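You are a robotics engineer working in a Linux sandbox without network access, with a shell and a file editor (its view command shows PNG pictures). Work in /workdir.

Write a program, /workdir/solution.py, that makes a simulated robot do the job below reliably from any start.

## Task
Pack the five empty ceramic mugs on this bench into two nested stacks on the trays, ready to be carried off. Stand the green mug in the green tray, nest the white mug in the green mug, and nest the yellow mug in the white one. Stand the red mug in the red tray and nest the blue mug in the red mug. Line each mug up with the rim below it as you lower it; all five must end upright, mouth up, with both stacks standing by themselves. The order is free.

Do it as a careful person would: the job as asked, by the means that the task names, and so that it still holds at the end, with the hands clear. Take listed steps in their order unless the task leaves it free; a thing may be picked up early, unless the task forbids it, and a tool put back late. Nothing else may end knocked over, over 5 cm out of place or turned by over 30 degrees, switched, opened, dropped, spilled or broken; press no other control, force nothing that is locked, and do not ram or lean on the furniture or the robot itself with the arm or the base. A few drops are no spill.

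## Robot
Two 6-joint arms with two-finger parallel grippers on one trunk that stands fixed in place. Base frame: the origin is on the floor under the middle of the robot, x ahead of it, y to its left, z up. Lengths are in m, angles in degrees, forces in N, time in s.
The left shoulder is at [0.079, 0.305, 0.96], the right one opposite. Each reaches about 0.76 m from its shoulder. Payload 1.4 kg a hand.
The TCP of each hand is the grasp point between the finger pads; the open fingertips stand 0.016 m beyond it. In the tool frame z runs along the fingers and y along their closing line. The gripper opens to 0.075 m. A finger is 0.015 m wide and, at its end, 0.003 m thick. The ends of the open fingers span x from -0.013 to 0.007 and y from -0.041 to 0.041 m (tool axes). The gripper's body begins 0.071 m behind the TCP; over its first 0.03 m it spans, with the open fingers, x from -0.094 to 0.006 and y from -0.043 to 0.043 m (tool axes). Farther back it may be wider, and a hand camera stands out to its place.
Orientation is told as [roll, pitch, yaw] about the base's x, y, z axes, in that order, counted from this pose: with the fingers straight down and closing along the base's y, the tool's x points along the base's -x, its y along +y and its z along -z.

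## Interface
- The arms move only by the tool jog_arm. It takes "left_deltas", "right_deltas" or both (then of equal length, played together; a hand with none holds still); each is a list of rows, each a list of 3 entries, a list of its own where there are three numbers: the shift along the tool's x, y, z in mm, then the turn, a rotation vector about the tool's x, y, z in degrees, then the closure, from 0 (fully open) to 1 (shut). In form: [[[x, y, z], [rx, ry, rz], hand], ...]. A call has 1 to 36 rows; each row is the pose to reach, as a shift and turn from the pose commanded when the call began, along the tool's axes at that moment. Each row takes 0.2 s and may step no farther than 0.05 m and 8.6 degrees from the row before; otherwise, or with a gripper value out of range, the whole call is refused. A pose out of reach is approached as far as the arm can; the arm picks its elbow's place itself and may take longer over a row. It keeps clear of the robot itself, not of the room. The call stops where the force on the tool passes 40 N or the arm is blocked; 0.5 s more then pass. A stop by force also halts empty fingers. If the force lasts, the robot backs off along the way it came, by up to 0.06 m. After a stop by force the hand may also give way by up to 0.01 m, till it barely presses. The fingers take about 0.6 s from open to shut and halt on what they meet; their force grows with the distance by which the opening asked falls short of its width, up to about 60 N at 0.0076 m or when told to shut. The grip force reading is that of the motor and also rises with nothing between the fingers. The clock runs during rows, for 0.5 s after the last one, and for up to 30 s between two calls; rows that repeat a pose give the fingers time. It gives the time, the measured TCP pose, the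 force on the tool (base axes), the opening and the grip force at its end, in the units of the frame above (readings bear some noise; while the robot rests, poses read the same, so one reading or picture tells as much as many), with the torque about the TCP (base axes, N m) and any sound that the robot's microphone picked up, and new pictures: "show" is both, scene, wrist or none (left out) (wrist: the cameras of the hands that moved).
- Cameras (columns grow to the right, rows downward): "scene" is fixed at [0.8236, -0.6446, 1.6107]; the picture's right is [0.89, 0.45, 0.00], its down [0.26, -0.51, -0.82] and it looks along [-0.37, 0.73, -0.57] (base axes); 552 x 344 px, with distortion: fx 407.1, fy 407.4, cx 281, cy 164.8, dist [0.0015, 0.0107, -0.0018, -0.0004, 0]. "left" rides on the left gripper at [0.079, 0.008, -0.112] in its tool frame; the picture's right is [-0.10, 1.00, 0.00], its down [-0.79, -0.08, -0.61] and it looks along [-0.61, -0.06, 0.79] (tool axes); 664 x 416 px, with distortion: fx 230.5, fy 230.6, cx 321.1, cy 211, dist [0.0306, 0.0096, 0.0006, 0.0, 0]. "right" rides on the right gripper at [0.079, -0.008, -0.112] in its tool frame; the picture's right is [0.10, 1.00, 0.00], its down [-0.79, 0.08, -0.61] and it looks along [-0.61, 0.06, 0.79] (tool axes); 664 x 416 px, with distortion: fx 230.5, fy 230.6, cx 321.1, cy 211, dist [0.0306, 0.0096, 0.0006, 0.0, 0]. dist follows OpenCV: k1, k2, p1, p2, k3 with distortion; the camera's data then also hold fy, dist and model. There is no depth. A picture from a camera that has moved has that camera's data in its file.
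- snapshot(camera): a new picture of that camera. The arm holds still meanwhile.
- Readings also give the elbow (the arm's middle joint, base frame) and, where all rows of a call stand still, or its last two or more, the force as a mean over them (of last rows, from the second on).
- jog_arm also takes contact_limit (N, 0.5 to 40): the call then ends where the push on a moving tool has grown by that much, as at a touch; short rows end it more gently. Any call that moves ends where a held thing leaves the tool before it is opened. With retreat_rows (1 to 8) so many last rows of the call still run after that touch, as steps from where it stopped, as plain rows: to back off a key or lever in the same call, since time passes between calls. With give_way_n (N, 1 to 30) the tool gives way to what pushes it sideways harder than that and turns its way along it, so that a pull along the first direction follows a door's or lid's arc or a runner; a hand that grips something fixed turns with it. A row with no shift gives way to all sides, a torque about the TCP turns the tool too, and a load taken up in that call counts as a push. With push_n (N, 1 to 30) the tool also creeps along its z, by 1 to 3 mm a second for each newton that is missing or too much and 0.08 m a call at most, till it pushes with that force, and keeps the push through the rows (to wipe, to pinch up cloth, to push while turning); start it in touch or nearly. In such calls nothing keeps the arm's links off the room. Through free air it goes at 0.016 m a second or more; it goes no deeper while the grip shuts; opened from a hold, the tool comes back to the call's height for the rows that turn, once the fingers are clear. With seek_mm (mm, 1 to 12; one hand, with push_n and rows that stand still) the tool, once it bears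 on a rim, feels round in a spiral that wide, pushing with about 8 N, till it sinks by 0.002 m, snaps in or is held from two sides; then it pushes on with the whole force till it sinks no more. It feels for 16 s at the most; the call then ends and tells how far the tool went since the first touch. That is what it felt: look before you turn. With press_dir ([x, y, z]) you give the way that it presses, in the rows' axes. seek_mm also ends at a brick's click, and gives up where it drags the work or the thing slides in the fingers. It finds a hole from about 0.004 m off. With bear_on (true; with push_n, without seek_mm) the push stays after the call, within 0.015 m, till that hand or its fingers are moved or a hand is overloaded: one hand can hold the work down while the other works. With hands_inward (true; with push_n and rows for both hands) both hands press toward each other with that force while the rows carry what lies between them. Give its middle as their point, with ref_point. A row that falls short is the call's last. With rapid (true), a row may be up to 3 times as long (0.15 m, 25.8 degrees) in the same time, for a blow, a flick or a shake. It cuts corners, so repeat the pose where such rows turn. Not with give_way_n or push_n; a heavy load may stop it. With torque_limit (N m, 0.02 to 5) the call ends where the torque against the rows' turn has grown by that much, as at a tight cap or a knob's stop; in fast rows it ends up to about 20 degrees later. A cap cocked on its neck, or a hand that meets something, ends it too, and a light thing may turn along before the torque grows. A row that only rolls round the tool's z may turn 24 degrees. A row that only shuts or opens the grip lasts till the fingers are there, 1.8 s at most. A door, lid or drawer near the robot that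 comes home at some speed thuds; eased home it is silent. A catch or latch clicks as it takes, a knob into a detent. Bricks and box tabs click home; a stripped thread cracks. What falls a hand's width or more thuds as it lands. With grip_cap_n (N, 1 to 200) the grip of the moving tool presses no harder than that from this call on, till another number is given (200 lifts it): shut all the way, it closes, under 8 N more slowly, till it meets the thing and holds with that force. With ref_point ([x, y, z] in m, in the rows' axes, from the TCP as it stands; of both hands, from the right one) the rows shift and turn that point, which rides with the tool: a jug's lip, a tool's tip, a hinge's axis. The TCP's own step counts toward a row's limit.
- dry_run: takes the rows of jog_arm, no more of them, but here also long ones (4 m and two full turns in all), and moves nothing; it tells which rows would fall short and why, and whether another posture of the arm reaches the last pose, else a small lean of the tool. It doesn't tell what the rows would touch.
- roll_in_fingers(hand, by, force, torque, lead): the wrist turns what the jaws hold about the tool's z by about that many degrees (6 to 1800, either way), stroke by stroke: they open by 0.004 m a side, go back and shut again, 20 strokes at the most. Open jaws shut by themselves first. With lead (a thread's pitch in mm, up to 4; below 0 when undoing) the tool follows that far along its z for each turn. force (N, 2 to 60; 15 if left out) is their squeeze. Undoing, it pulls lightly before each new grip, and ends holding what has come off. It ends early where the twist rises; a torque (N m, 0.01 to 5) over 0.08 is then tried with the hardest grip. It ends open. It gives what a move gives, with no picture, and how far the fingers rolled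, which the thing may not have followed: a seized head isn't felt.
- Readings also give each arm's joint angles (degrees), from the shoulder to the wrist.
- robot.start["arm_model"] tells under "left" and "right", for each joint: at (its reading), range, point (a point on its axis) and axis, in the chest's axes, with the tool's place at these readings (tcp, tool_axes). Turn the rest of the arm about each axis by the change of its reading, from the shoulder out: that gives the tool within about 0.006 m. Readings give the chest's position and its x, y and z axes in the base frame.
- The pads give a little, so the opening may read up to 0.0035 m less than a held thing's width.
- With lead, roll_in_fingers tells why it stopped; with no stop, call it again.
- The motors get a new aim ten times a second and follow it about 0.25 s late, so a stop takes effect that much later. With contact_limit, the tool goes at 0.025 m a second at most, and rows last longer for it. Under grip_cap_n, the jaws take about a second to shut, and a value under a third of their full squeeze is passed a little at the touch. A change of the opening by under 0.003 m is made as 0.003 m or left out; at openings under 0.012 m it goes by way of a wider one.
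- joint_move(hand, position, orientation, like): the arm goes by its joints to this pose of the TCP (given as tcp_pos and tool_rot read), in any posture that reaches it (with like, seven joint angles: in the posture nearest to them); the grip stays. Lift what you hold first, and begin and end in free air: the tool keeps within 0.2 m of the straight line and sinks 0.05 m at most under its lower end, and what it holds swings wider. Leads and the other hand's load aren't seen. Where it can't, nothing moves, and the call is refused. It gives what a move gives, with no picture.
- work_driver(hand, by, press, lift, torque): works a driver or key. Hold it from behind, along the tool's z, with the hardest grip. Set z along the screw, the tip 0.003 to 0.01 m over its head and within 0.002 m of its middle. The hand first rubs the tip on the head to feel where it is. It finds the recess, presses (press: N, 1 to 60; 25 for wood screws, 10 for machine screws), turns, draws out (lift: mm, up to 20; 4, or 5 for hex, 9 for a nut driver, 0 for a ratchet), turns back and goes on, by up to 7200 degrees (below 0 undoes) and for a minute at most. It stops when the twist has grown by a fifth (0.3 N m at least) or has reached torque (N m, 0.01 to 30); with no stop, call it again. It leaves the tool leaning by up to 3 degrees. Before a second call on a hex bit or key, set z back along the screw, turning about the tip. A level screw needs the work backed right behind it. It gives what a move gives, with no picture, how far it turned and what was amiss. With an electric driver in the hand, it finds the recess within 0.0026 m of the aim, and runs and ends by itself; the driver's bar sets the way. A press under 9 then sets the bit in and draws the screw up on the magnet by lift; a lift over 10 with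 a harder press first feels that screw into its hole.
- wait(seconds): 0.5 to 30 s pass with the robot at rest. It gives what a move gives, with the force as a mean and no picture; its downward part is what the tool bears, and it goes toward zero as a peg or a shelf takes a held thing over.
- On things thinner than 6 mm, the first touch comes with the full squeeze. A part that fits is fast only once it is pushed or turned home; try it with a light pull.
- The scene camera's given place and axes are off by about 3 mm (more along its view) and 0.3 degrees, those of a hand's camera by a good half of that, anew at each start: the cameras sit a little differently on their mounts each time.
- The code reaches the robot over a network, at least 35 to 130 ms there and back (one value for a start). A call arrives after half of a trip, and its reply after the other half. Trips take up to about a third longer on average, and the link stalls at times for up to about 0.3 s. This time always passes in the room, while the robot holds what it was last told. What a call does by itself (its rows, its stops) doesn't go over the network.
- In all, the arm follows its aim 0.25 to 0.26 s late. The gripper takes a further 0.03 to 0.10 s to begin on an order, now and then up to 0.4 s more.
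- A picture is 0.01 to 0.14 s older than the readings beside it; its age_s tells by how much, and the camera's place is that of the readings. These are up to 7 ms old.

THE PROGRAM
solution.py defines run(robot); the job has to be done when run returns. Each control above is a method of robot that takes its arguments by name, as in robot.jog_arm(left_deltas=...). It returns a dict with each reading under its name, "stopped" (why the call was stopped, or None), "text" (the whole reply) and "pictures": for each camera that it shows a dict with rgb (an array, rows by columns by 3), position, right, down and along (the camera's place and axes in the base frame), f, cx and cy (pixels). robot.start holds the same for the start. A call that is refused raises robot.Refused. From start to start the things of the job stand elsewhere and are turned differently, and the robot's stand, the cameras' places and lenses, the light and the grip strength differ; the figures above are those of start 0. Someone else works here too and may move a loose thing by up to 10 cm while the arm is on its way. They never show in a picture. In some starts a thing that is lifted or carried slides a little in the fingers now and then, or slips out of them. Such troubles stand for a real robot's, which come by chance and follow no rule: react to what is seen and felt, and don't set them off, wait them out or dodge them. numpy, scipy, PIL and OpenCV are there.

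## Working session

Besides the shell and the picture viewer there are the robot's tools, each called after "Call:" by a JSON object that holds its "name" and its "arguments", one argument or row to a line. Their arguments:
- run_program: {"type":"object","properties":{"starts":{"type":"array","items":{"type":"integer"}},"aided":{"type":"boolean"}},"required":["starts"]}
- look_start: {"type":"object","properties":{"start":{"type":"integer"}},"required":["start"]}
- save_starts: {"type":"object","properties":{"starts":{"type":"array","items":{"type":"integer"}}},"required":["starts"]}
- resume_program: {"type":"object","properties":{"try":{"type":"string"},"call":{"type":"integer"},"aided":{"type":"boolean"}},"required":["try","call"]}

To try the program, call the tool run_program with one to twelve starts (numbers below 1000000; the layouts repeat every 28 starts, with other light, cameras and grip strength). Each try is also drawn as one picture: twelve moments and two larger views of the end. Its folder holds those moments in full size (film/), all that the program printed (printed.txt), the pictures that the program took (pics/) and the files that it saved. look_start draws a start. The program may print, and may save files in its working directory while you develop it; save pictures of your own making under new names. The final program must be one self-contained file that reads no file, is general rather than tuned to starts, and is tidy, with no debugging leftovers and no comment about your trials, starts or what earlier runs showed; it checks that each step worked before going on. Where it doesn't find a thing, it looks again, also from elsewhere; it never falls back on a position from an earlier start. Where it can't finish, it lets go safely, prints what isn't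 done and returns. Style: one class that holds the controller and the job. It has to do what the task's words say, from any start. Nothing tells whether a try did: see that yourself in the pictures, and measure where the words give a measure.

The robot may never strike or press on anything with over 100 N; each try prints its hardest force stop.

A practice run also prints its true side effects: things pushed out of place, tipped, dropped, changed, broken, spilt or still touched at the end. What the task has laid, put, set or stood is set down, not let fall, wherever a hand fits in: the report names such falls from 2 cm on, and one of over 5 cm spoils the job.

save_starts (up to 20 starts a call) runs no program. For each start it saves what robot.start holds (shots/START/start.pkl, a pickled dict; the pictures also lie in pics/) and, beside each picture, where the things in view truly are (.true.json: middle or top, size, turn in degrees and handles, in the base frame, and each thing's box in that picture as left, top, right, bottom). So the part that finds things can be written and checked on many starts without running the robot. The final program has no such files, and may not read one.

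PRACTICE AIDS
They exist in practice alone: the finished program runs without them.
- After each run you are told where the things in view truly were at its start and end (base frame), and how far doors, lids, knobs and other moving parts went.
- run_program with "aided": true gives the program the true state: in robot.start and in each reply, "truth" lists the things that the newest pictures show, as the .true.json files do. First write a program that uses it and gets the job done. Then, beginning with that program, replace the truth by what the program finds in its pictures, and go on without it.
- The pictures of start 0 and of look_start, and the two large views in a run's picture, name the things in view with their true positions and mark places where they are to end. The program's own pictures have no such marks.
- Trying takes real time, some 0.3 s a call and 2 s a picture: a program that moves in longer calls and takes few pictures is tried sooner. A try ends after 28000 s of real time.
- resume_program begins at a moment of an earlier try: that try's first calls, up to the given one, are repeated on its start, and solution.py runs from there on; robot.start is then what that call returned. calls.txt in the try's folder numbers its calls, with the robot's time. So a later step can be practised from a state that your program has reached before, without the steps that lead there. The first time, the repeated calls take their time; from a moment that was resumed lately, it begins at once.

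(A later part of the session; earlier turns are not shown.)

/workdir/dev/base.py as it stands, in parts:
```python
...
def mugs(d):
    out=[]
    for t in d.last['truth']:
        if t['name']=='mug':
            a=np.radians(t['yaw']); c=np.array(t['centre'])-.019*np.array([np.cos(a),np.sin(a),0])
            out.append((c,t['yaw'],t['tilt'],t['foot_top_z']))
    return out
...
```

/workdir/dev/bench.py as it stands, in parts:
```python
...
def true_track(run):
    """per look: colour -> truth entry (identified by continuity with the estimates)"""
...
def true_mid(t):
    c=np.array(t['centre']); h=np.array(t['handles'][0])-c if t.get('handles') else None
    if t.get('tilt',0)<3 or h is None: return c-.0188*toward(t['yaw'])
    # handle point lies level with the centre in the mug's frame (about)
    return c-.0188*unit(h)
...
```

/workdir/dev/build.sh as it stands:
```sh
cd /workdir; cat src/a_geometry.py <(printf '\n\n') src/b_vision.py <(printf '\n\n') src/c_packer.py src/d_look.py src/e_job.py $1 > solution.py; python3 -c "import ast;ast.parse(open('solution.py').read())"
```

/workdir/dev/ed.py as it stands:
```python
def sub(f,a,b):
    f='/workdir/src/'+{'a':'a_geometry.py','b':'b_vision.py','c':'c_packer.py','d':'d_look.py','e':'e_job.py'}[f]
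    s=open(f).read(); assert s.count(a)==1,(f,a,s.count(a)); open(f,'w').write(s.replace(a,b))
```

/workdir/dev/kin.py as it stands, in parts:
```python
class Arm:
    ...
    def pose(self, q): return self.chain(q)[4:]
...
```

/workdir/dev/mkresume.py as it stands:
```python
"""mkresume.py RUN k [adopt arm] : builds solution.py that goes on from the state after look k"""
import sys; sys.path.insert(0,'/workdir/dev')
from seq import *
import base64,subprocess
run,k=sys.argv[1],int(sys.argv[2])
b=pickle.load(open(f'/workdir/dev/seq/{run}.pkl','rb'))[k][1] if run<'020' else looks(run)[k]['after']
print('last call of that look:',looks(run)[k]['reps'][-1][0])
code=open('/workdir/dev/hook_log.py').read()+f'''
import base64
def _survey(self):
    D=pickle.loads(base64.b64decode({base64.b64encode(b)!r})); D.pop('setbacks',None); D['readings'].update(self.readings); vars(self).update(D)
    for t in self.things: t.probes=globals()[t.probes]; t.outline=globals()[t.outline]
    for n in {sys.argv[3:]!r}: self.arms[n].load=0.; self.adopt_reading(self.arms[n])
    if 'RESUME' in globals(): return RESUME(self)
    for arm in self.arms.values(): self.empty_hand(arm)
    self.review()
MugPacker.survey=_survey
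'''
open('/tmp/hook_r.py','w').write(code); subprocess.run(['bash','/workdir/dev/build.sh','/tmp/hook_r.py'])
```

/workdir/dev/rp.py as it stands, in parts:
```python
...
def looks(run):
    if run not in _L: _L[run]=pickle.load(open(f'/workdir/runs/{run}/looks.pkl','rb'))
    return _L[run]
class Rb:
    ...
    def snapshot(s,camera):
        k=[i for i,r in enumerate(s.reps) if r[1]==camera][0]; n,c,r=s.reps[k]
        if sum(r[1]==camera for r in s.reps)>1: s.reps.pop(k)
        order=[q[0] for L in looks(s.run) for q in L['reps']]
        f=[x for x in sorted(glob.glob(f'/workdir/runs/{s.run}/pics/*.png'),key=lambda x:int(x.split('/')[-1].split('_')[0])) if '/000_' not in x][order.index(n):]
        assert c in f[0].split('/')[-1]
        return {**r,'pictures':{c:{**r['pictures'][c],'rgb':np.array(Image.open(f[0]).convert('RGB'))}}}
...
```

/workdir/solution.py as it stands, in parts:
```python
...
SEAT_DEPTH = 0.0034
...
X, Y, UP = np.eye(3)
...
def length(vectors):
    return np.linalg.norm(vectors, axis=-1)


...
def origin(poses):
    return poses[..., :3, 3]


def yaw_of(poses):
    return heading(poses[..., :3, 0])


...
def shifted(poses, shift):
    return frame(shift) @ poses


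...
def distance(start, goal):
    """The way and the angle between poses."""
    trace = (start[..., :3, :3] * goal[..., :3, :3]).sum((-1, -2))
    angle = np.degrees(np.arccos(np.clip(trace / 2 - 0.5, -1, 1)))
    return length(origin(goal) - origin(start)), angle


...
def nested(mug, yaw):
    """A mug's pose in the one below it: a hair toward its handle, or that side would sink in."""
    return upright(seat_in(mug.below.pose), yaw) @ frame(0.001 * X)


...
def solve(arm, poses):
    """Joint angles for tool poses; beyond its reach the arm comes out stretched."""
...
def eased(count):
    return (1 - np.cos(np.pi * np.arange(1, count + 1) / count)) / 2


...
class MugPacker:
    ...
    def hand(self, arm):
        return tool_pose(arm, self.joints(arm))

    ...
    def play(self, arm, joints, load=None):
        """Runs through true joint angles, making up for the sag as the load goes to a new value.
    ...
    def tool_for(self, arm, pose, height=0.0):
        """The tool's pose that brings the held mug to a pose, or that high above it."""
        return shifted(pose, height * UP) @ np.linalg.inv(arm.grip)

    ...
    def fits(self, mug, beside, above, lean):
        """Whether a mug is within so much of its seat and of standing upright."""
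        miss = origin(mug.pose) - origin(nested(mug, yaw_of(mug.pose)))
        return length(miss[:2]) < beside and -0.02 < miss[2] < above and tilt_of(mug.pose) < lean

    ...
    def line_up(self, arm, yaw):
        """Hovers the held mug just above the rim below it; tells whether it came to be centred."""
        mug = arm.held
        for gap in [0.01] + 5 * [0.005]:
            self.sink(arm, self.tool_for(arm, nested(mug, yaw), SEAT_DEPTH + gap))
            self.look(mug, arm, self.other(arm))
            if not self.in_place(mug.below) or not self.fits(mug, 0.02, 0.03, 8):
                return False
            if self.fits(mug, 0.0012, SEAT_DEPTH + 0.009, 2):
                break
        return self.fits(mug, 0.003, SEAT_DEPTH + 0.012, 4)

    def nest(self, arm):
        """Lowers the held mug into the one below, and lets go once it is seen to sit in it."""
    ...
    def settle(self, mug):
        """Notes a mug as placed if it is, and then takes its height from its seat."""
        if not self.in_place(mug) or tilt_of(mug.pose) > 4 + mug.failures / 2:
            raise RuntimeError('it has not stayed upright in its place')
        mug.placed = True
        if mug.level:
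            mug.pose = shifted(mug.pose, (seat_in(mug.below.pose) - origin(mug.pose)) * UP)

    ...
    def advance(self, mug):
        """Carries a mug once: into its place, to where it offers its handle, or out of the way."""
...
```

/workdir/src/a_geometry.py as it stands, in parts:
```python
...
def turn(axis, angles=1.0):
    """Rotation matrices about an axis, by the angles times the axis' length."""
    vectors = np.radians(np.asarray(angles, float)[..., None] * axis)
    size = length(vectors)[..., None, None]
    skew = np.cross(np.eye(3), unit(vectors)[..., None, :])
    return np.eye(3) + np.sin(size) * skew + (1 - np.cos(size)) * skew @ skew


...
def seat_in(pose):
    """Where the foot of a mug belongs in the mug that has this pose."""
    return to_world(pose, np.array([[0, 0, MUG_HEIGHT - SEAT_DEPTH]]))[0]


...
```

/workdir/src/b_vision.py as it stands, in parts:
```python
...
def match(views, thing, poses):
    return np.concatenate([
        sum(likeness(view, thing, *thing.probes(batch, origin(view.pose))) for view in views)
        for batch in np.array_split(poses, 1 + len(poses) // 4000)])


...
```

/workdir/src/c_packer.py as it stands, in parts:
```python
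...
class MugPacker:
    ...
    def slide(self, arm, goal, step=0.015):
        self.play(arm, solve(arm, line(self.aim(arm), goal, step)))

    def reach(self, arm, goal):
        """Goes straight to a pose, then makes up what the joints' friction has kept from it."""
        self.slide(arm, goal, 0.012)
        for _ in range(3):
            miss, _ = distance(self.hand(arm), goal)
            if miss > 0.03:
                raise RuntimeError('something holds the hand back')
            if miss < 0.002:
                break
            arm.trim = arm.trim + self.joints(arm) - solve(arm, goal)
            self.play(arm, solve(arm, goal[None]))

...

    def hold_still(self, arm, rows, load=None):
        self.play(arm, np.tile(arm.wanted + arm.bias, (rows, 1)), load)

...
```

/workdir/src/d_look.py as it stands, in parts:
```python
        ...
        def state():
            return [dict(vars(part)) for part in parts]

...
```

```bash
cd /workdir; python3 dev/mkresume.py 035_start134 52; cat >> solution.py <<'EOF'
def RESUME(self):
    arm=self.arms['left']; mug=arm.held; yaw=yaw_of(mug.pose)
    def tru():
        r=self.robot.snapshot(camera='scene'); t=[t for t in r['truth'] if t['name']=='mug' and t['centre'][2]>1 and t['centre'][1]>0.1][0]
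        return f"true {np.array(t['centre'])*1000} tilt {t.get('tilt',0)}"
    def off(goal): return 1000*(origin(self.hand(arm)@arm.grip)-origin(goal@arm.grip))
    def descend(gap,slow=False):
        goal=self.tool_for(arm, nested(mug, yaw), SEAT_DEPTH + gap)
        joints = solve(arm, goal)
        lead = solve(arm, shifted(goal, 0.022 * UP)) - joints
        sides = np.where(abs(lead) > 0.15, np.sign(lead), [1, 1, 1, 1, -1, 1])
        shares = np.array([0.6, 1, 1, 0.8, 0.55, 0.35, 0.2, 0.08, 0])[:, None]
        rows=joints + shares * sides * np.maximum(abs(lead), 1.4)
        if slow:
            print('lead',lead)
            for r in rows: self.play(arm,r[None]); print('  row',off(goal),self.joints(arm)-joints)
        else: self.play(arm,rows)
        miss = self.joints(arm) - joints
        arm.trim, arm.wanted = arm.trim + miss, arm.wanted + miss
        print(gap,off(goal),np.round(miss*10),tru())
    print(tru())
    for g in [.03]*5: descend(g)
    descend(.03,True)
    for g in [.03,.012,.012,.012,.008,.008,.008,.005,.005,.005,.005]: descend(g)
    raise RuntimeError('done')
EOF
```

```text
last call of that look: 251
```

Call:
{"name": "resume_program", "arguments": {
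  "try": "035_start134",
  "call": 251,
  "aided": true
}}

```text
start 134: the program ran to its end; ended at 633 s after 43 calls; force stops 0; side effects: mug2 is still touched; picture: runs/036_start134/film.png
truly, at the start (base frame, m): mug middle [0.483, 0.307, 0.927], turned -111.0 degrees; passed tray top [0.722, 0.223, 0.883], turned 173.0 degrees; mug middle [0.453, 0.577, 0.927], turned 151.0 degrees; mug middle [0.528, 0.156, 0.927], turned 0.0 degrees; mug middle [0.462, -0.012, 0.927], turned 117.0 degrees; repair tray top [0.633, -0.016, 0.883], turned 87.0 degrees; mug middle [0.685, -0.263, 0.927], turned -30.0 degrees; record bench beige drawer middle [0.555, 0.505, 0.757], slid to 0.0 (shut 0.0, open 0.34); record bench black drawer middle [0.555, -0.075, 0.757], slid to 0.0 (shut 0.0, open 0.34); record cleaner pump button middle [0.682, 0.425, 1.014], slid to -0.0 (shut 0.0, open 0.003); passed tray middle [0.722, 0.223, 0.895], turned 173.0 degrees; repair tray middle [0.633, -0.016, 0.895], turned 87.0 degrees
truly, at the end (base frame, m): mug middle [0.706, 0.222, 0.931], turned 172.0 degrees; passed tray top [0.722, 0.223, 0.883], turned 173.0 degrees; mug middle [0.703, 0.222, 1.029], turned 174.0 degrees; mug middle [0.528, 0.156, 0.927], turned 0.0 degrees; mug middle [0.625, -0.029, 0.931], turned -136.0 degrees; mug middle [0.622, -0.025, 1.023], turned -150.0 degrees; passed tray middle [0.722, 0.223, 0.895], turned 173.0 degrees; record cleaner pump button middle [0.682, 0.425, 1.014], slid to -0.0 (shut 0.0, open 0.003); repair tray middle [0.633, -0.016, 0.895], turned 87.0 degrees; velvet lips middle [0.761, 0.425, 1.034], slid to -0.0 (shut 0.0, open 0.005); suction wand middle [0.8, 0.426, 1.043], turned to 0.0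 degrees (shut 0.0, open 85.0); record cleaner vacuum switch middle [0.672, 0.485, 1.022], turned to -0.0 degrees (shut 0.0, open 50.0); distilled water beaker middle [0.907, 0.191, 0.945], turned 0.0 degrees; record bench black drawer middle [0.555, -0.075, 0.757], slid to 0.0 (shut 0.0, open 0.34); record bench beige drawer middle [0.555, 0.505, 0.757], slid to 0.0 (shut 0.0, open 0.34); dusty record middle [0.842, 0.625, 1.027], turned 0.0 degrees
truly, parts that move: record bench beige drawer slides from 0 (shut) to 340 (open) mm: 0 at the start, 0 to 0 on the way, 0 at the end; record bench black drawer slides from 0 (shut) to 340 (open) mm: 0 at the start, 0 to 0 on the way, 0 at the end; record cleaner pump button slides from 0 (shut) to 3 (open) mm: -0 at the start, -0 to -0 on the way, -0 at the end; velvet lips slides from 0 (shut) to 5 (open) mm: -0 at the start, -0 to -0 on the way, -0 at the end; suction wand turns from 0 (shut) to 85 (open) degrees: 0 at the start, 0 to 0 on the way, 0 at the end; record cleaner platter turns from 0 (shut) to 360 (open) degrees: 0 at the start, 0 to 0 on the way, 0 at the end; record cleaner vacuum switch turns from 0 (shut) to 50 (open) degrees: -0 at the start, -0 to -0 on the way, -0 at the end
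true [ 704.  223. 1061.] tilt 1
0.03 [ -1.    4.1 -11.3] [ 2.  9. -2.  7. -3.  2.] true [ 705.  227. 1045.] tilt 3
0.03 [-0.1  0.3  0.2] [ 0.  2. -6.  6. -0.  1.] true [ 705.  223. 1057.] tilt 2
0.03 [-0.8  0.5  0.9] [ 1. -2.  2.  0.  2.  3.] true [ 704.  224. 1057.] tilt 1
0.03 [ 0.3  0.2 -2.4] [-0.  2.  0. -1. -1. -0.] true [ 704.  224. 1048.] tilt 6
0.03 [-1.6 -1.  -4.3] [-0.  1.  2.  2.  2. -3.] true [ 703.  223. 1048.] tilt 6
lead [ 0.   1.8 -8.1  6.3  0.   0. ]
  row [ 3.3  7.1 24.3] [ 0.2 -0.  -3.8  2.1 -1.   0.4]
  row [ 1.8 16.3 39.6] [ 0.9  0.  -7.1  4.9 -1.3  0.7]
  row [ 0.9 16.6 40.8] [ 0.9  0.  -7.5  5.4 -1.3  0.8]
  row [ 1.9 15.4 37.7] [ 0.8  0.2 -7.1  5.  -1.1  0.9]
  row [ 2.6 11.6 27.4] [ 0.5  0.2 -5.1  3.4 -1.   0.6]
  row [ 3.7  7.  15.7] [ 0.3  0.3 -3.   1.5 -0.6  0.5]
  row [3.1 5.  8.5] [ 0.3  0.3 -1.7  0.7 -0.4  0.5]
  row [1.9 1.9 6.7] [ 0.   0.  -1.   0.3 -0.3  0.2]
  row [ 1.5 -0.5  3.6] [-0.1  0.1 -0.5  0.  -0.2  0.2]
0.03 [ 1.5 -0.5  3.6] [-1.  1. -5.  0. -2.  2.] true [ 705.  223. 1055.] tilt 5
0.03 [-0.5 -1.2  0.6] [-2. -2.  3. -2. -2. -2.] true [ 701.  223. 1049.] tilt 10
0.012 [2.4 1.2 2.6] [ 2.  2. -5. -2.  3.  1.] true [ 704.  226. 1033.] tilt 10
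0.012 [-0.9 -0.4 -1. ] [-1. -0.  1.  1. -0.  1.] true [ 701.  224. 1030.] tilt 10
0.012 [-0.2  0.9 -0.3] [ 1. -0. -0.  1. -1. -2.] true [ 702.  225. 1030.] tilt 10
0.008 [ 1.5 -0.8  2.6] [-1. -1.  1. -5. -1. -1.] true [ 703.  223. 1029.] tilt 9
0.008 [3.9 0.9 8.2] [ 2. -1. -6. -4.  3.  4.] true [ 703.  225. 1031.] tilt 13
0.008 [ 5.1 -2.8  6.1] [ -2.  -0.   1. -15.  -2.  -3.] true [ 704.  222. 1029.] tilt 13
0.005 [ 1.3  0.6 11. ] [ 1. -8. -0. -4.  1.  3.] true [ 701.  225. 1031.] tilt 13
0.005 [ 3.8 -2.3  8.8] [-0. -1. -6. -6.  3. -1.] true [ 703.  222. 1029.] tilt 13
0.005 [ 3.8 -0.5  8.9] [ -0.  -4.   0. -11.   0.   2.] true [ 703.  223. 1030.] tilt 13
0.005 [ 3.  -1.9  7.7] [-0. -1. -5. -4.  2. -4.] true [ 703.  222. 1029.] tilt 13
Nothing is done: done
```

```bash
cd /workdir; python3 dev/mkresume.py 035_start134 52; cat >> solution.py <<'EOF'
def RESUME(self):
    arm=self.arms['left']; mug=arm.held; yaw=yaw_of(mug.pose)
    def tru():
        r=self.robot.snapshot(camera='scene'); t=[t for t in r['truth'] if t['name']=='mug' and t['centre'][2]>1 and t['centre'][1]>0.1][0]
        return f"true {np.array(t['centre'])*1000} tilt {t.get('tilt',0)}"
    def off(goal): return 1000*(origin(self.hand(arm)@arm.grip)-origin(goal@arm.grip))
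    def descend(gap,rise,least,up,down):
        goal=self.tool_for(arm, nested(mug, yaw), SEAT_DEPTH + gap)
        joints = solve(arm, goal)
        lead = solve(arm, shifted(goal, rise * UP)) - joints
        sides = np.where(abs(lead) > 0.15, np.sign(lead), [1, 1, 1, 1, -1, 1])
        top=joints+sides * np.maximum(abs(lead), least); now=arm.wanted+arm.bias
        self.play(arm,np.vstack([now+eased(up)[:,None]*(top-now),top+eased(down)[:,None]*(joints-top)]))
        miss = self.joints(arm) - joints
        arm.trim, arm.wanted = arm.trim + miss, arm.wanted + miss
        print(gap,off(goal),np.round(miss*10),tru())
    print(tru())
    for g in [.03]*12: descend(g,.022,1.4,9,12)
    print()
    for g in [.03]*12: descend(g,.012,1.0,7,9)
    raise RuntimeError('done')
EOF
```

```text
last call of that look: 251
```

Call:
{"name": "resume_program", "arguments": {
  "try": "035_start134",
  "call": 251,
  "aided": true
}}

```text
start 134: the program ran to its end; ended at 691 s after 49 calls; force stops 0; side effects: mug2 is still touched; picture: runs/037_start134/film.png
truly, at the start (base frame, m): mug middle [0.483, 0.307, 0.927], turned -111.0 degrees; passed tray top [0.722, 0.223, 0.883], turned 173.0 degrees; mug middle [0.453, 0.577, 0.927], turned 151.0 degrees; mug middle [0.528, 0.156, 0.927], turned 0.0 degrees; mug middle [0.462, -0.012, 0.927], turned 117.0 degrees; repair tray top [0.633, -0.016, 0.883], turned 87.0 degrees; mug middle [0.685, -0.263, 0.927], turned -30.0 degrees; record bench beige drawer middle [0.555, 0.505, 0.757], slid to 0.0 (shut 0.0, open 0.34); record bench black drawer middle [0.555, -0.075, 0.757], slid to 0.0 (shut 0.0, open 0.34); record cleaner pump button middle [0.682, 0.425, 1.014], slid to -0.0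 (shut 0.0, open 0.003); passed tray middle [0.722, 0.223, 0.895], turned 173.0 degrees; repair tray middle [0.633, -0.016, 0.895], turned 87.0 degrees
truly, at the end (base frame, m): mug middle [0.706, 0.222, 0.931], turned 172.0 degrees; passed tray top [0.722, 0.223, 0.883], turned 173.0 degrees; mug middle [0.706, 0.223, 1.06], turned 173.0 degrees; mug middle [0.528, 0.156, 0.927], turned 0.0 degrees; mug middle [0.625, -0.029, 0.931], turned -136.0 degrees; mug middle [0.622, -0.025, 1.023], turned -150.0 degrees; passed tray middle [0.722, 0.223, 0.895], turned 173.0 degrees; repair tray middle [0.633, -0.016, 0.895], turned 87.0 degrees; record cleaner pump button middle [0.682, 0.425, 1.014], slid to -0.0 (shut 0.0, open 0.003); velvet lips middle [0.761, 0.425, 1.034], slid to -0.0 (shut 0.0, open 0.005); suction wand middle [0.8, 0.426, 1.043], turned to 0.0 degrees (shut 0.0, open 85.0); record cleaner vacuum switch middle [0.672, 0.485, 1.022], turned to -0.0 degrees (shut 0.0, open 50.0); distilled water beaker middle [0.907, 0.191, 0.945], turned 0.0 degrees; record bench black drawer middle [0.555, -0.075, 0.757], slid to 0.0 (shut 0.0, open 0.34); record bench beige drawer middle [0.555, 0.505, 0.757], slid to 0.0 (shut 0.0, open 0.34); dusty record middle [0.842, 0.625, 1.027], turned 0.0 degrees
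truly, parts that move: record bench beige drawer slides from 0 (shut) to 340 (open) mm: 0 at the start, 0 to 0 on the way, 0 at the end; record bench black drawer slides from 0 (shut) to 340 (open) mm: 0 at the start, 0 to 0 on the way, 0 at the end; record cleaner pump button slides from 0 (shut) to 3 (open) mm: -0 at the start, -0 to -0 on the way, -0 at the end; velvet lips slides from 0 (shut) to 5 (open) mm: -0 at the start, -0 to -0 on the way, -0 at the end; suction wand turns from 0 (shut) to 85 (open) degrees: 0 at the start, 0 to 0 on the way, 0 at the end; record cleaner vacuum switch turns from 0 (shut) to 50 (open) degrees: -0 at the start, -0 to -0 on the way, -0 at the end; record cleaner platter turns from 0 (shut) to 360 (open) degrees: 0 at the start, 0 to 0 on the way, 0 at the end
true [ 704.  223. 1061.] tilt 1
0.03 [-2.6  3.9 -8.5] [ 1.  7. -7. 15. -3.  3.] true [ 704.  226. 1048.] tilt 2
0.03 [ 2.5  1.2 -0.9] [ 0.  5. -5. -2. -3. -0.] true [ 708.  224. 1056.] tilt 1
0.03 [-1.7  0.7 -5.9] [ 0. -2. 11. -5. -0. -1.] true [ 704.  224. 1050.] tilt 2
0.03 [ 1.  -3.   4.6] [ -1.   2. -11.   5.   3.   2.] true [ 706.  220. 1061.] tilt 2
0.03 [ 0.2  1.6 -2.1] [ 2. -1.  7. -6.  2. -0.] true [ 706.  225. 1054.] tilt 2
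0.03 [-0.2  1.3  1.7] [-0. -2.  0.  1. -3. -0.] true [ 705.  224. 1058.] tilt 1
0.03 [-0.5 -2.6  1. ] [-1. -0. -1.  2.  4.  1.] true [ 705.  220. 1058.] tilt 2
0.03 [-0.5  1.7 -4. ] [ 1.  2.  1.  2. -2. -1.] true [ 705.  225. 1052.] tilt 2
0.03 [ 1.1 -0.6  1.6] [-0.  1. -3. -0.  0. -2.] true [ 706.  223. 1058.] tilt 2
0.03 [1.  0.4 4.2] [ 1. -1. -4.  1.  1.  2.] true [ 706.  224. 1060.] tilt 1
0.03 [-1.9 -0.1 -3.2] [-1. -1.  4.  2. -1.  0.] true [ 704.  223. 1053.] tilt 2
0.03 [ 0.9 -0.8  0.2] [-1.  1. -1. -1. -1. -1.] true [ 706.  222. 1056.] tilt 2

0.03 [-0.3  0.8  0. ] [ 0. -3.  6. -4. -1.  0.] true [ 705.  224. 1057.] tilt 1
0.03 [-2.   0.5  1. ] [ 1. -3.  1.  4.  2. -0.] true [ 704.  224. 1058.] tilt 2
0.03 [ 0.6 -1.5  4.5] [-2. -2. -1. -2. -1.  0.] true [ 706.  222. 1061.] tilt 1
0.03 [1.2 1.3 2.3] [ 1.  1. -5.  2. -1. -1.] true [ 707.  224. 1059.] tilt 1
0.03 [-0.7  0.7 -4.1] [ 0.  1.  5. -1.  0.  1.] true [ 705.  223. 1052.] tilt 2
0.03 [ 0.4 -1.1  2.3] [-0.  1. -6.  3.  2. -0.] true [ 706.  222. 1059.] tilt 2
0.03 [ 0.3  0.6 -1.6] [-0.  1.  1. -1. -2. -1.] true [ 706.  224. 1056.] tilt 2
0.03 [-0.3 -1.5 -3.8] [-0.  1.  4. -2.  2.  0.] true [ 706.  222. 1053.] tilt 2
0.03 [-0.5  0.9 -2.8] [ 0.  1.  3. -0. -2. -1.] true [ 705.  224. 1054.] tilt 2
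0.03 [ 0.7 -0.5  2.3] [ 0.  0. -4.  1.  2.  1.] true [ 706.  223. 1059.] tilt 1
0.03 [-0.5 -0.1  1.3] [-0. -2.  2. -1. -1.  1.] true [ 705.  223. 1058.] tilt 1
0.03 [ 1.1 -0.5  3.6] [ 0. -1. -3. -1.  1. -3.] true [ 706.  223. 1060.] tilt 2
Nothing is done: done
```

```bash
cd /workdir; python3 - <<'EOF'
import sys; sys.path.insert(0,'dev')
from ed import sub
s=open('src/c_packer.py').read()
a=s.index("    def reach(self, arm, goal):"); b=s.index("    def hold_still(")
s=s[:a]+'''    def learn(self, arm, miss):
        """Notes that the joints rest by so much off the wanted angles, to make up for it later."""
        arm.trim, arm.wanted = arm.trim + miss, arm.wanted + miss

    def reach(self, arm, goal):
        """Goes straight to a pose, then makes up what the joints' friction has kept from it."""
        self.slide(arm, goal, 0.012)
        for _ in range(3):
            miss, _ = distance(self.hand(arm), goal)
            if miss > 0.03:
                raise RuntimeError('something holds the hand back')
            if miss < 0.002:
                break
            self.learn(arm, self.joints(arm) - solve(arm, goal))
            self.slide(arm, goal, 0.006)

    def sink(self, arm, goal):
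        """Comes down onto a pose with every joint on the same side of its friction each time, so
        that the miss of one descent tells the correction for the next. It goes gently, since a
        jerk turns a mug in the fingers."""
        joints = solve(arm, goal)
        lead = solve(arm, shifted(goal, 0.015 * UP)) - joints
        sides = np.where(abs(lead) > 0.15, np.sign(lead), [1, 1, 1, 1, -1, 1])
        top = joints + sides * np.maximum(abs(lead), 1.2)
        for _ in range(4):
            start, gain = arm.wanted + arm.bias, 0.65 if abs(arm.trim).max() > 0.1 else 1
            self.play(arm, np.vstack([start + eased(8)[:, None] * (top - start),
                                      top + eased(9)[:, None] * (joints - top)]))
            self.learn(arm, gain * (self.joints(arm) - joints))
            offset = origin(self.hand(arm) @ arm.grip) - origin(goal @ arm.grip)
            if length(offset * [1, 1, 0.2]) < 0.0009:
                break

'''+s[b:]
open('src/c_packer.py','w').write(s)
sub('e',"for gap in [0.01] + 5 * [0.005]:","for gap in [0.018] + 5 * [0.006]:")
sub('e',"self.fits(mug, 0.02, 0.03, 8)","self.fits(mug, 0.02, 0.04, 8)")
sub('e',"self.fits(mug, 0.0012, SEAT_DEPTH + 0.009, 2)","self.fits(mug, 0.0012, SEAT_DEPTH + 0.011, 2)")
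sub('e',"self.fits(mug, 0.003, SEAT_DEPTH + 0.012, 4)","self.fits(mug, 0.003, SEAT_DEPTH + 0.013, 4)")
EOF
python3 dev/mkresume.py 035_start134 52; cat >> solution.py <<'EOF'
def RESUME(self):
    arm=self.arms['left']; mug=arm.held
    self.nest(arm); self.settle(mug)
    self.advance(self.mugs['yellow']); self.advance(self.mugs['yellow'])
    raise RuntimeError('done')
EOF
```

```text
last call of that look: 251
```

Call:
{"name": "resume_program", "arguments": {
  "try": "035_start134",
  "call": 251,
  "aided": true
}}

```text
start 134: the program ran to its end; ended at 849 s after 129 calls; force stops 0; side effects: none; picture: runs/038_start134/film.png
truly, at the start (base frame, m): mug middle [0.483, 0.307, 0.927], turned -111.0 degrees; passed tray top [0.722, 0.223, 0.883], turned 173.0 degrees; mug middle [0.453, 0.577, 0.927], turned 151.0 degrees; mug middle [0.528, 0.156, 0.927], turned 0.0 degrees; mug middle [0.462, -0.012, 0.927], turned 117.0 degrees; repair tray top [0.633, -0.016, 0.883], turned 87.0 degrees; mug middle [0.685, -0.263, 0.927], turned -30.0 degrees; record bench beige drawer middle [0.555, 0.505, 0.757], slid to 0.0 (shut 0.0, open 0.34); record bench black drawer middle [0.555, -0.075, 0.757], slid to 0.0 (shut 0.0, open 0.34); record cleaner pump button middle [0.682, 0.425, 1.014], slid to -0.0 (shut 0.0, open 0.003); passed tray middle [0.722, 0.223, 0.895], turned 173.0 degrees; repair tray middle [0.633, -0.016, 0.895], turned 87.0 degrees
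truly, at the end (base frame, m): mug middle [0.707, 0.222, 0.931], turned 172.0 degrees; mug middle [0.707, 0.222, 1.023], turned 173.0 degrees; mug middle [0.707, 0.224, 1.114], turned 169.0 degrees; mug middle [0.625, -0.029, 0.931], turned -136.0 degrees; mug middle [0.622, -0.025, 1.023], turned -150.0 degrees; record cleaner pump button middle [0.682, 0.425, 1.014], slid to -0.0 (shut 0.0, open 0.003); velvet lips middle [0.761, 0.425, 1.034], slid to -0.0 (shut 0.0, open 0.005); suction wand middle [0.8, 0.426, 1.043], turned to 0.0 degrees (shut 0.0, open 85.0); record cleaner vacuum switch middle [0.672, 0.485, 1.022], turned to -0.0 degrees (shut 0.0, open 50.0); passed tray middle [0.722, 0.223, 0.895], turned 173.0 degrees; repair tray middle [0.633, -0.016, 0.895], turned 87.0 degrees; distilled water beaker middle [0.907, 0.191, 0.945], turned 0.0 degrees; record bench black drawer middle [0.555, -0.075, 0.757], slid to 0.0 (shut 0.0, open 0.34); singles record supply box middle [0.94, 0.14, 1.48], turned -86.0 degrees
truly, parts that move: record bench beige drawer slides from 0 (shut) to 340 (open) mm: 0 at the start, 0 to 0 on the way, 0 at the end; record bench black drawer slides from 0 (shut) to 340 (open) mm: 0 at the start, 0 to 0 on the way, 0 at the end; record cleaner pump button slides from 0 (shut) to 3 (open) mm: -0 at the start, -0 to -0 on the way, -0 at the end; velvet lips slides from 0 (shut) to 5 (open) mm: -0 at the start, -0 to -0 on the way, -0 at the end; suction wand turns from 0 (shut) to 85 (open) degrees: 0 at the start, 0 to 0 on the way, 0 at the end; record cleaner vacuum switch turns from 0 (shut) to 50 (open) degrees: -0 at the start, -0 to -0 on the way, -0 at the end; record cleaner platter turns from 0 (shut) to 360 (open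) degrees: 0 at the start, 0 to 0 on the way, 0 at the end
Nothing is done: done
```

```bash
cd /workdir; cut -c1-150 runs/038_start134/log.txt
```

```text
  0 nest 
  3  look#0 4s white~6mm/1° held w13.8 tilt0.6 z127 e82/133 pitch61 white-seat [-1.2  1.3 32.3] t0.6
  3  watch 
  7  look#1 4s held w13.8 tilt0.5 z127 e113/180 pitch61 white-seat [-1.   0.9 31.8] t0.5
 13  look#2 4s white~10mm/1° held w13.8 tilt0.5 z117 e122/191 pitch60 white-seat [-1.3  1.3 22.1] t0.5
 20  look#3 4s white~9mm/1° held w13.7 tilt0.5 z108 e118/183 pitch61 white-seat [-0.8 -0.3 13.1] t0.5
 20  lower 
 25  look#4 3s white~14mm/1° held w13.7 tilt1.1 z95 e92/139 pitch60 white-seat [ 1.9  0.4 -0.3] t1.1
 29  look#5 3s white~20mm/1° held w13.7 tilt0.5 z115 e120/182 pitch60 white-seat [-3.   0.2 19.5] t0.5
 32  look#6 5s white~17mm/1° held w13.7 tilt0.5 z131 e80/133 pitch60 white-seat [-1.2  0.7 36.1] t0.5
 37  look#7 5s white~18mm/1° held w13.8 tilt0.0 z114 e124/184 pitch60 white-seat [-1.   1.7 18.5] t0.0
 41  look#8 3s white~8mm/1° held w13.8 tilt0.7 z106 e125/182 pitch61 white-seat [-1.1 -0.8 10.9] t0.7
 41  lower 
 46  look#9 2s white~12mm/1° held w13.8 tilt0.8 z95 e90/138 pitch60 white-seat [ 1.1  0.4 -0.4] t0.8
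 46  let_go 
 51  look#10 4s white-seat [ 0.5 -0.7 -1.2] t1.0
 51 advance yellow
 55  look#11 1s
 60  look#12 1s
 60  pick left rim pitch 35 at [51.1 15.9] yaw 0 to [48.  26.6] yaw 130
 64   look#13 1s yellow~26mm/1° held w6.0 tilt0.6 z25 e83/129 pitch35
 68  look#14 2s yellow~100mm/130° held w6.0 tilt0.7 z28 e97/116 pitch35
 68  set_down 
 71   lower 
 73   let_go 
 77   look#15 2s yellow~2mm/9°
 77 advance yellow
 80  look#16 4s
 84  look#17 5s
 84  pick left handle pitch 70 at [48.1 26.8] yaw 136 to [72.6 22. ] yaw 173
 88   look#18 2s yellow~14mm/3° held w13.7 tilt2.5 z13 e105/135 pitch70
 88  nest 
 91   look#19 1s yellow~211mm/24° held w13.7 tilt2.2 z189 e101/131 pitch69
 94   look#20 1s yellow~138mm/7° held w13.7 tilt1.5 z220 e103/136 pitch70 yellow-seat [-2.3  3.3 33.6] t1.5
 94   watch 
 98   look#21 2s held w13.7 tilt2.0 z219 e149/193 pitch71 yellow-seat [-3.1  3.3 32.7] t2.0
103   look#22 4s yellow~11mm/2° held w13.7 tilt0.4 z209 e160/193 pitch71 yellow-seat [-1.4  0.7 22.5] t0.4
110   look#23 4s yellow~17mm/1° held w13.7 tilt1.6 z192 e152/193 pitch73 yellow-seat [-2.6  0.6  5.8] t1.6
114   look#24 4s yellow~3mm/0° held w13.7 tilt1.3 z195 e153/194 pitch74 yellow-seat [-2.5 -0.5  8.8] t1.3
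119   look#25 5s held w13.7 tilt0.3 z197 e150/194 pitch74 yellow-seat [-1.2  0.3 10.5] t0.3
119   lower 
124   look#26 5s yellow~10mm/0° held w13.7 tilt0.5 z186 e119/151 pitch74 yellow-seat [0.8 0.2 0.5] t0.5
124   let_go 
129   look#27 5s yellow-seat [0.9 0.9 0.5] t0.7
end 129 None 464s cpu 94s
```

```bash
cd /workdir; cat > dev/seated.py <<'EOF'
import sys,re; sys.path.insert(0,'/workdir/dev')
from bench import *
for run in sorted(os.listdir('runs')):
    if not re.match(sys.argv[1],run) or not os.path.exists(f'runs/{run}/looks.pkl'): continue
    Ls=looks(run); TT=true_track(run)
    for k,L in enumerate(Ls[:-1]):
        if len(L['args'])<3: continue
        B,_=state(run,k,'after')
        for n,a in B.arms.items():
            if a.held and a.held.level and a.load==0:
                m=a.held; C,_=state(run,k+1,'after'); ok=not C.arms[n].held; R=turn(UP,yaw_of(m.pose)); T=TT[k]; U=TT[k+1]
                d=1000*(origin(m.pose)-seat_in(m.below.pose))@R
                tr=1000*(true_mid(T[m.colour])-true_mid(T[m.below.colour])-0.0916*UP)@R if m.colour in T and m.below.colour in T else None
                up=m.pose[:3,2]@R
                if not ok or length(d[:2])>1.8 or U.get(m.colour,{}).get('tilt',0)>1 or '-a' in sys.argv: print(run[4:],k,m.colour[0],'ok ' if ok else 'REJ',d,'lean',np.degrees(up[:2]),'true',tr,T.get(m.colour,{}).get('tilt',0),'then',U.get(m.colour,{}).get('tilt',0) if ok else '')
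EOF
python3 dev/seated.py '03[45]'
```

```text
start123 67 y ok  [-0.4  0.   0.6] lean [0.4 0.1] true [ 1.3 -0.4 -0.6] 1 then 2
start128 41 w REJ [-3.9  2.3  2.1] lean [ 0.9 -0. ] true [-3.9  1.6  3.4] 2 then 
start128 47 w REJ [-2.8  1.3  1.7] lean [ 0.4 -0.3] true [-3.6  0.6  3.4] 2 then 
start128 54 w ok  [ 0.2  0.6 -0.8] lean [0.1 0.2] true [-0.2 -0.2  0.4] 2 then 2
start129 20 b REJ [2.3 1.7 1.4] lean [-0.5 -0.4] true [0.8 1.2 3.4] 2 then 
start129 29 b ok  [ 2.   0.1 -0.5] lean [-0.8  0. ] true [0.3 0.6 0.4] 2 then 3
start129 49 w REJ [-3.8  0.8  2.3] lean [ 1.4 -0.2] true [-5.   0.5  2.4] 1 then 
start129 54 w ok  [0.3 0.1 0.2] lean [0.3 0.2] true [-0.1 -1.  -0.6] 0 then 3
start129 68 y ok  [0.7 0.2 0.4] lean [-0.1  0.1] true [ 3.9 -0.3  3.1] 2 then 2
start130 24 b REJ [-2.8  2.5  1.2] lean [ 0.9 -0.3] true [-2.5  2.3  2.4] 1 then 
start131 57 y ok  [-0.6  1.1  0.9] lean [-0.2 -0.1] true [ 0.7  1.5 -0.6] 2 then 2
start132 32 w ok  [ 1.7  0.9 -0.8] lean [-1.3 -0.1] true [-0.6 -0.   1.4] 2 then 2
start132 84 b ok  [-0.1 -0.4 -0.8] lean [0.3 0.2] true [-1.   0.1  0.4] 2 then 2
start133 51 w ok  [ 0.5  0.9 -1.3] lean [-0.3 -0.9] true [ 0.7 -0.3 -0.6] 1 then 2
start134 27 b REJ [-4.7  0.6  0.5] lean [ 0.9 -0.2] true [-5.3  0.6  3.4] 1 then 
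start134 50 w REJ [-1.8 -0.8 -0.3] lean [0.8 0.5] true [-0.  -0.3  0.4] 2 then 
start134 59 w ok  [1.8 0.6 1.6] lean [-1.  -0.2] true [ 2.3  0.4 -0.4] 3 then 10
start134 70 w ok  [ 0.2 -0.3 -0.4] lean [-0.7  0. ] true [ 1.  -0.5  0.4] 2 then 2
start134 84 y ok  [-0.5  0.1  1.1] lean [-0.2  0.2] true [-0.9 -0.4  0.4] 2 then 2
start135 55 w ok  [ 1.9  0.6 -0.8] lean [-1.1 -0.1] true [-0.6  0.   0.4] 1 then 1
start135 70 y ok  [0.1 0.1 1.1] lean [-1.3 -0.2] true [-0.5 -0.4 -3.4] 3 then 3
start137 47 w ok  [-0.8  1.8 -0.2] lean [ 0.7 -1.6] true [ 0.7  0.9 -0.6] 1 then 1
```

```bash
cd /workdir; bash dev/build.sh dev/hook_log.py; cp -r src old/src_039
```

```text
(no output)
```

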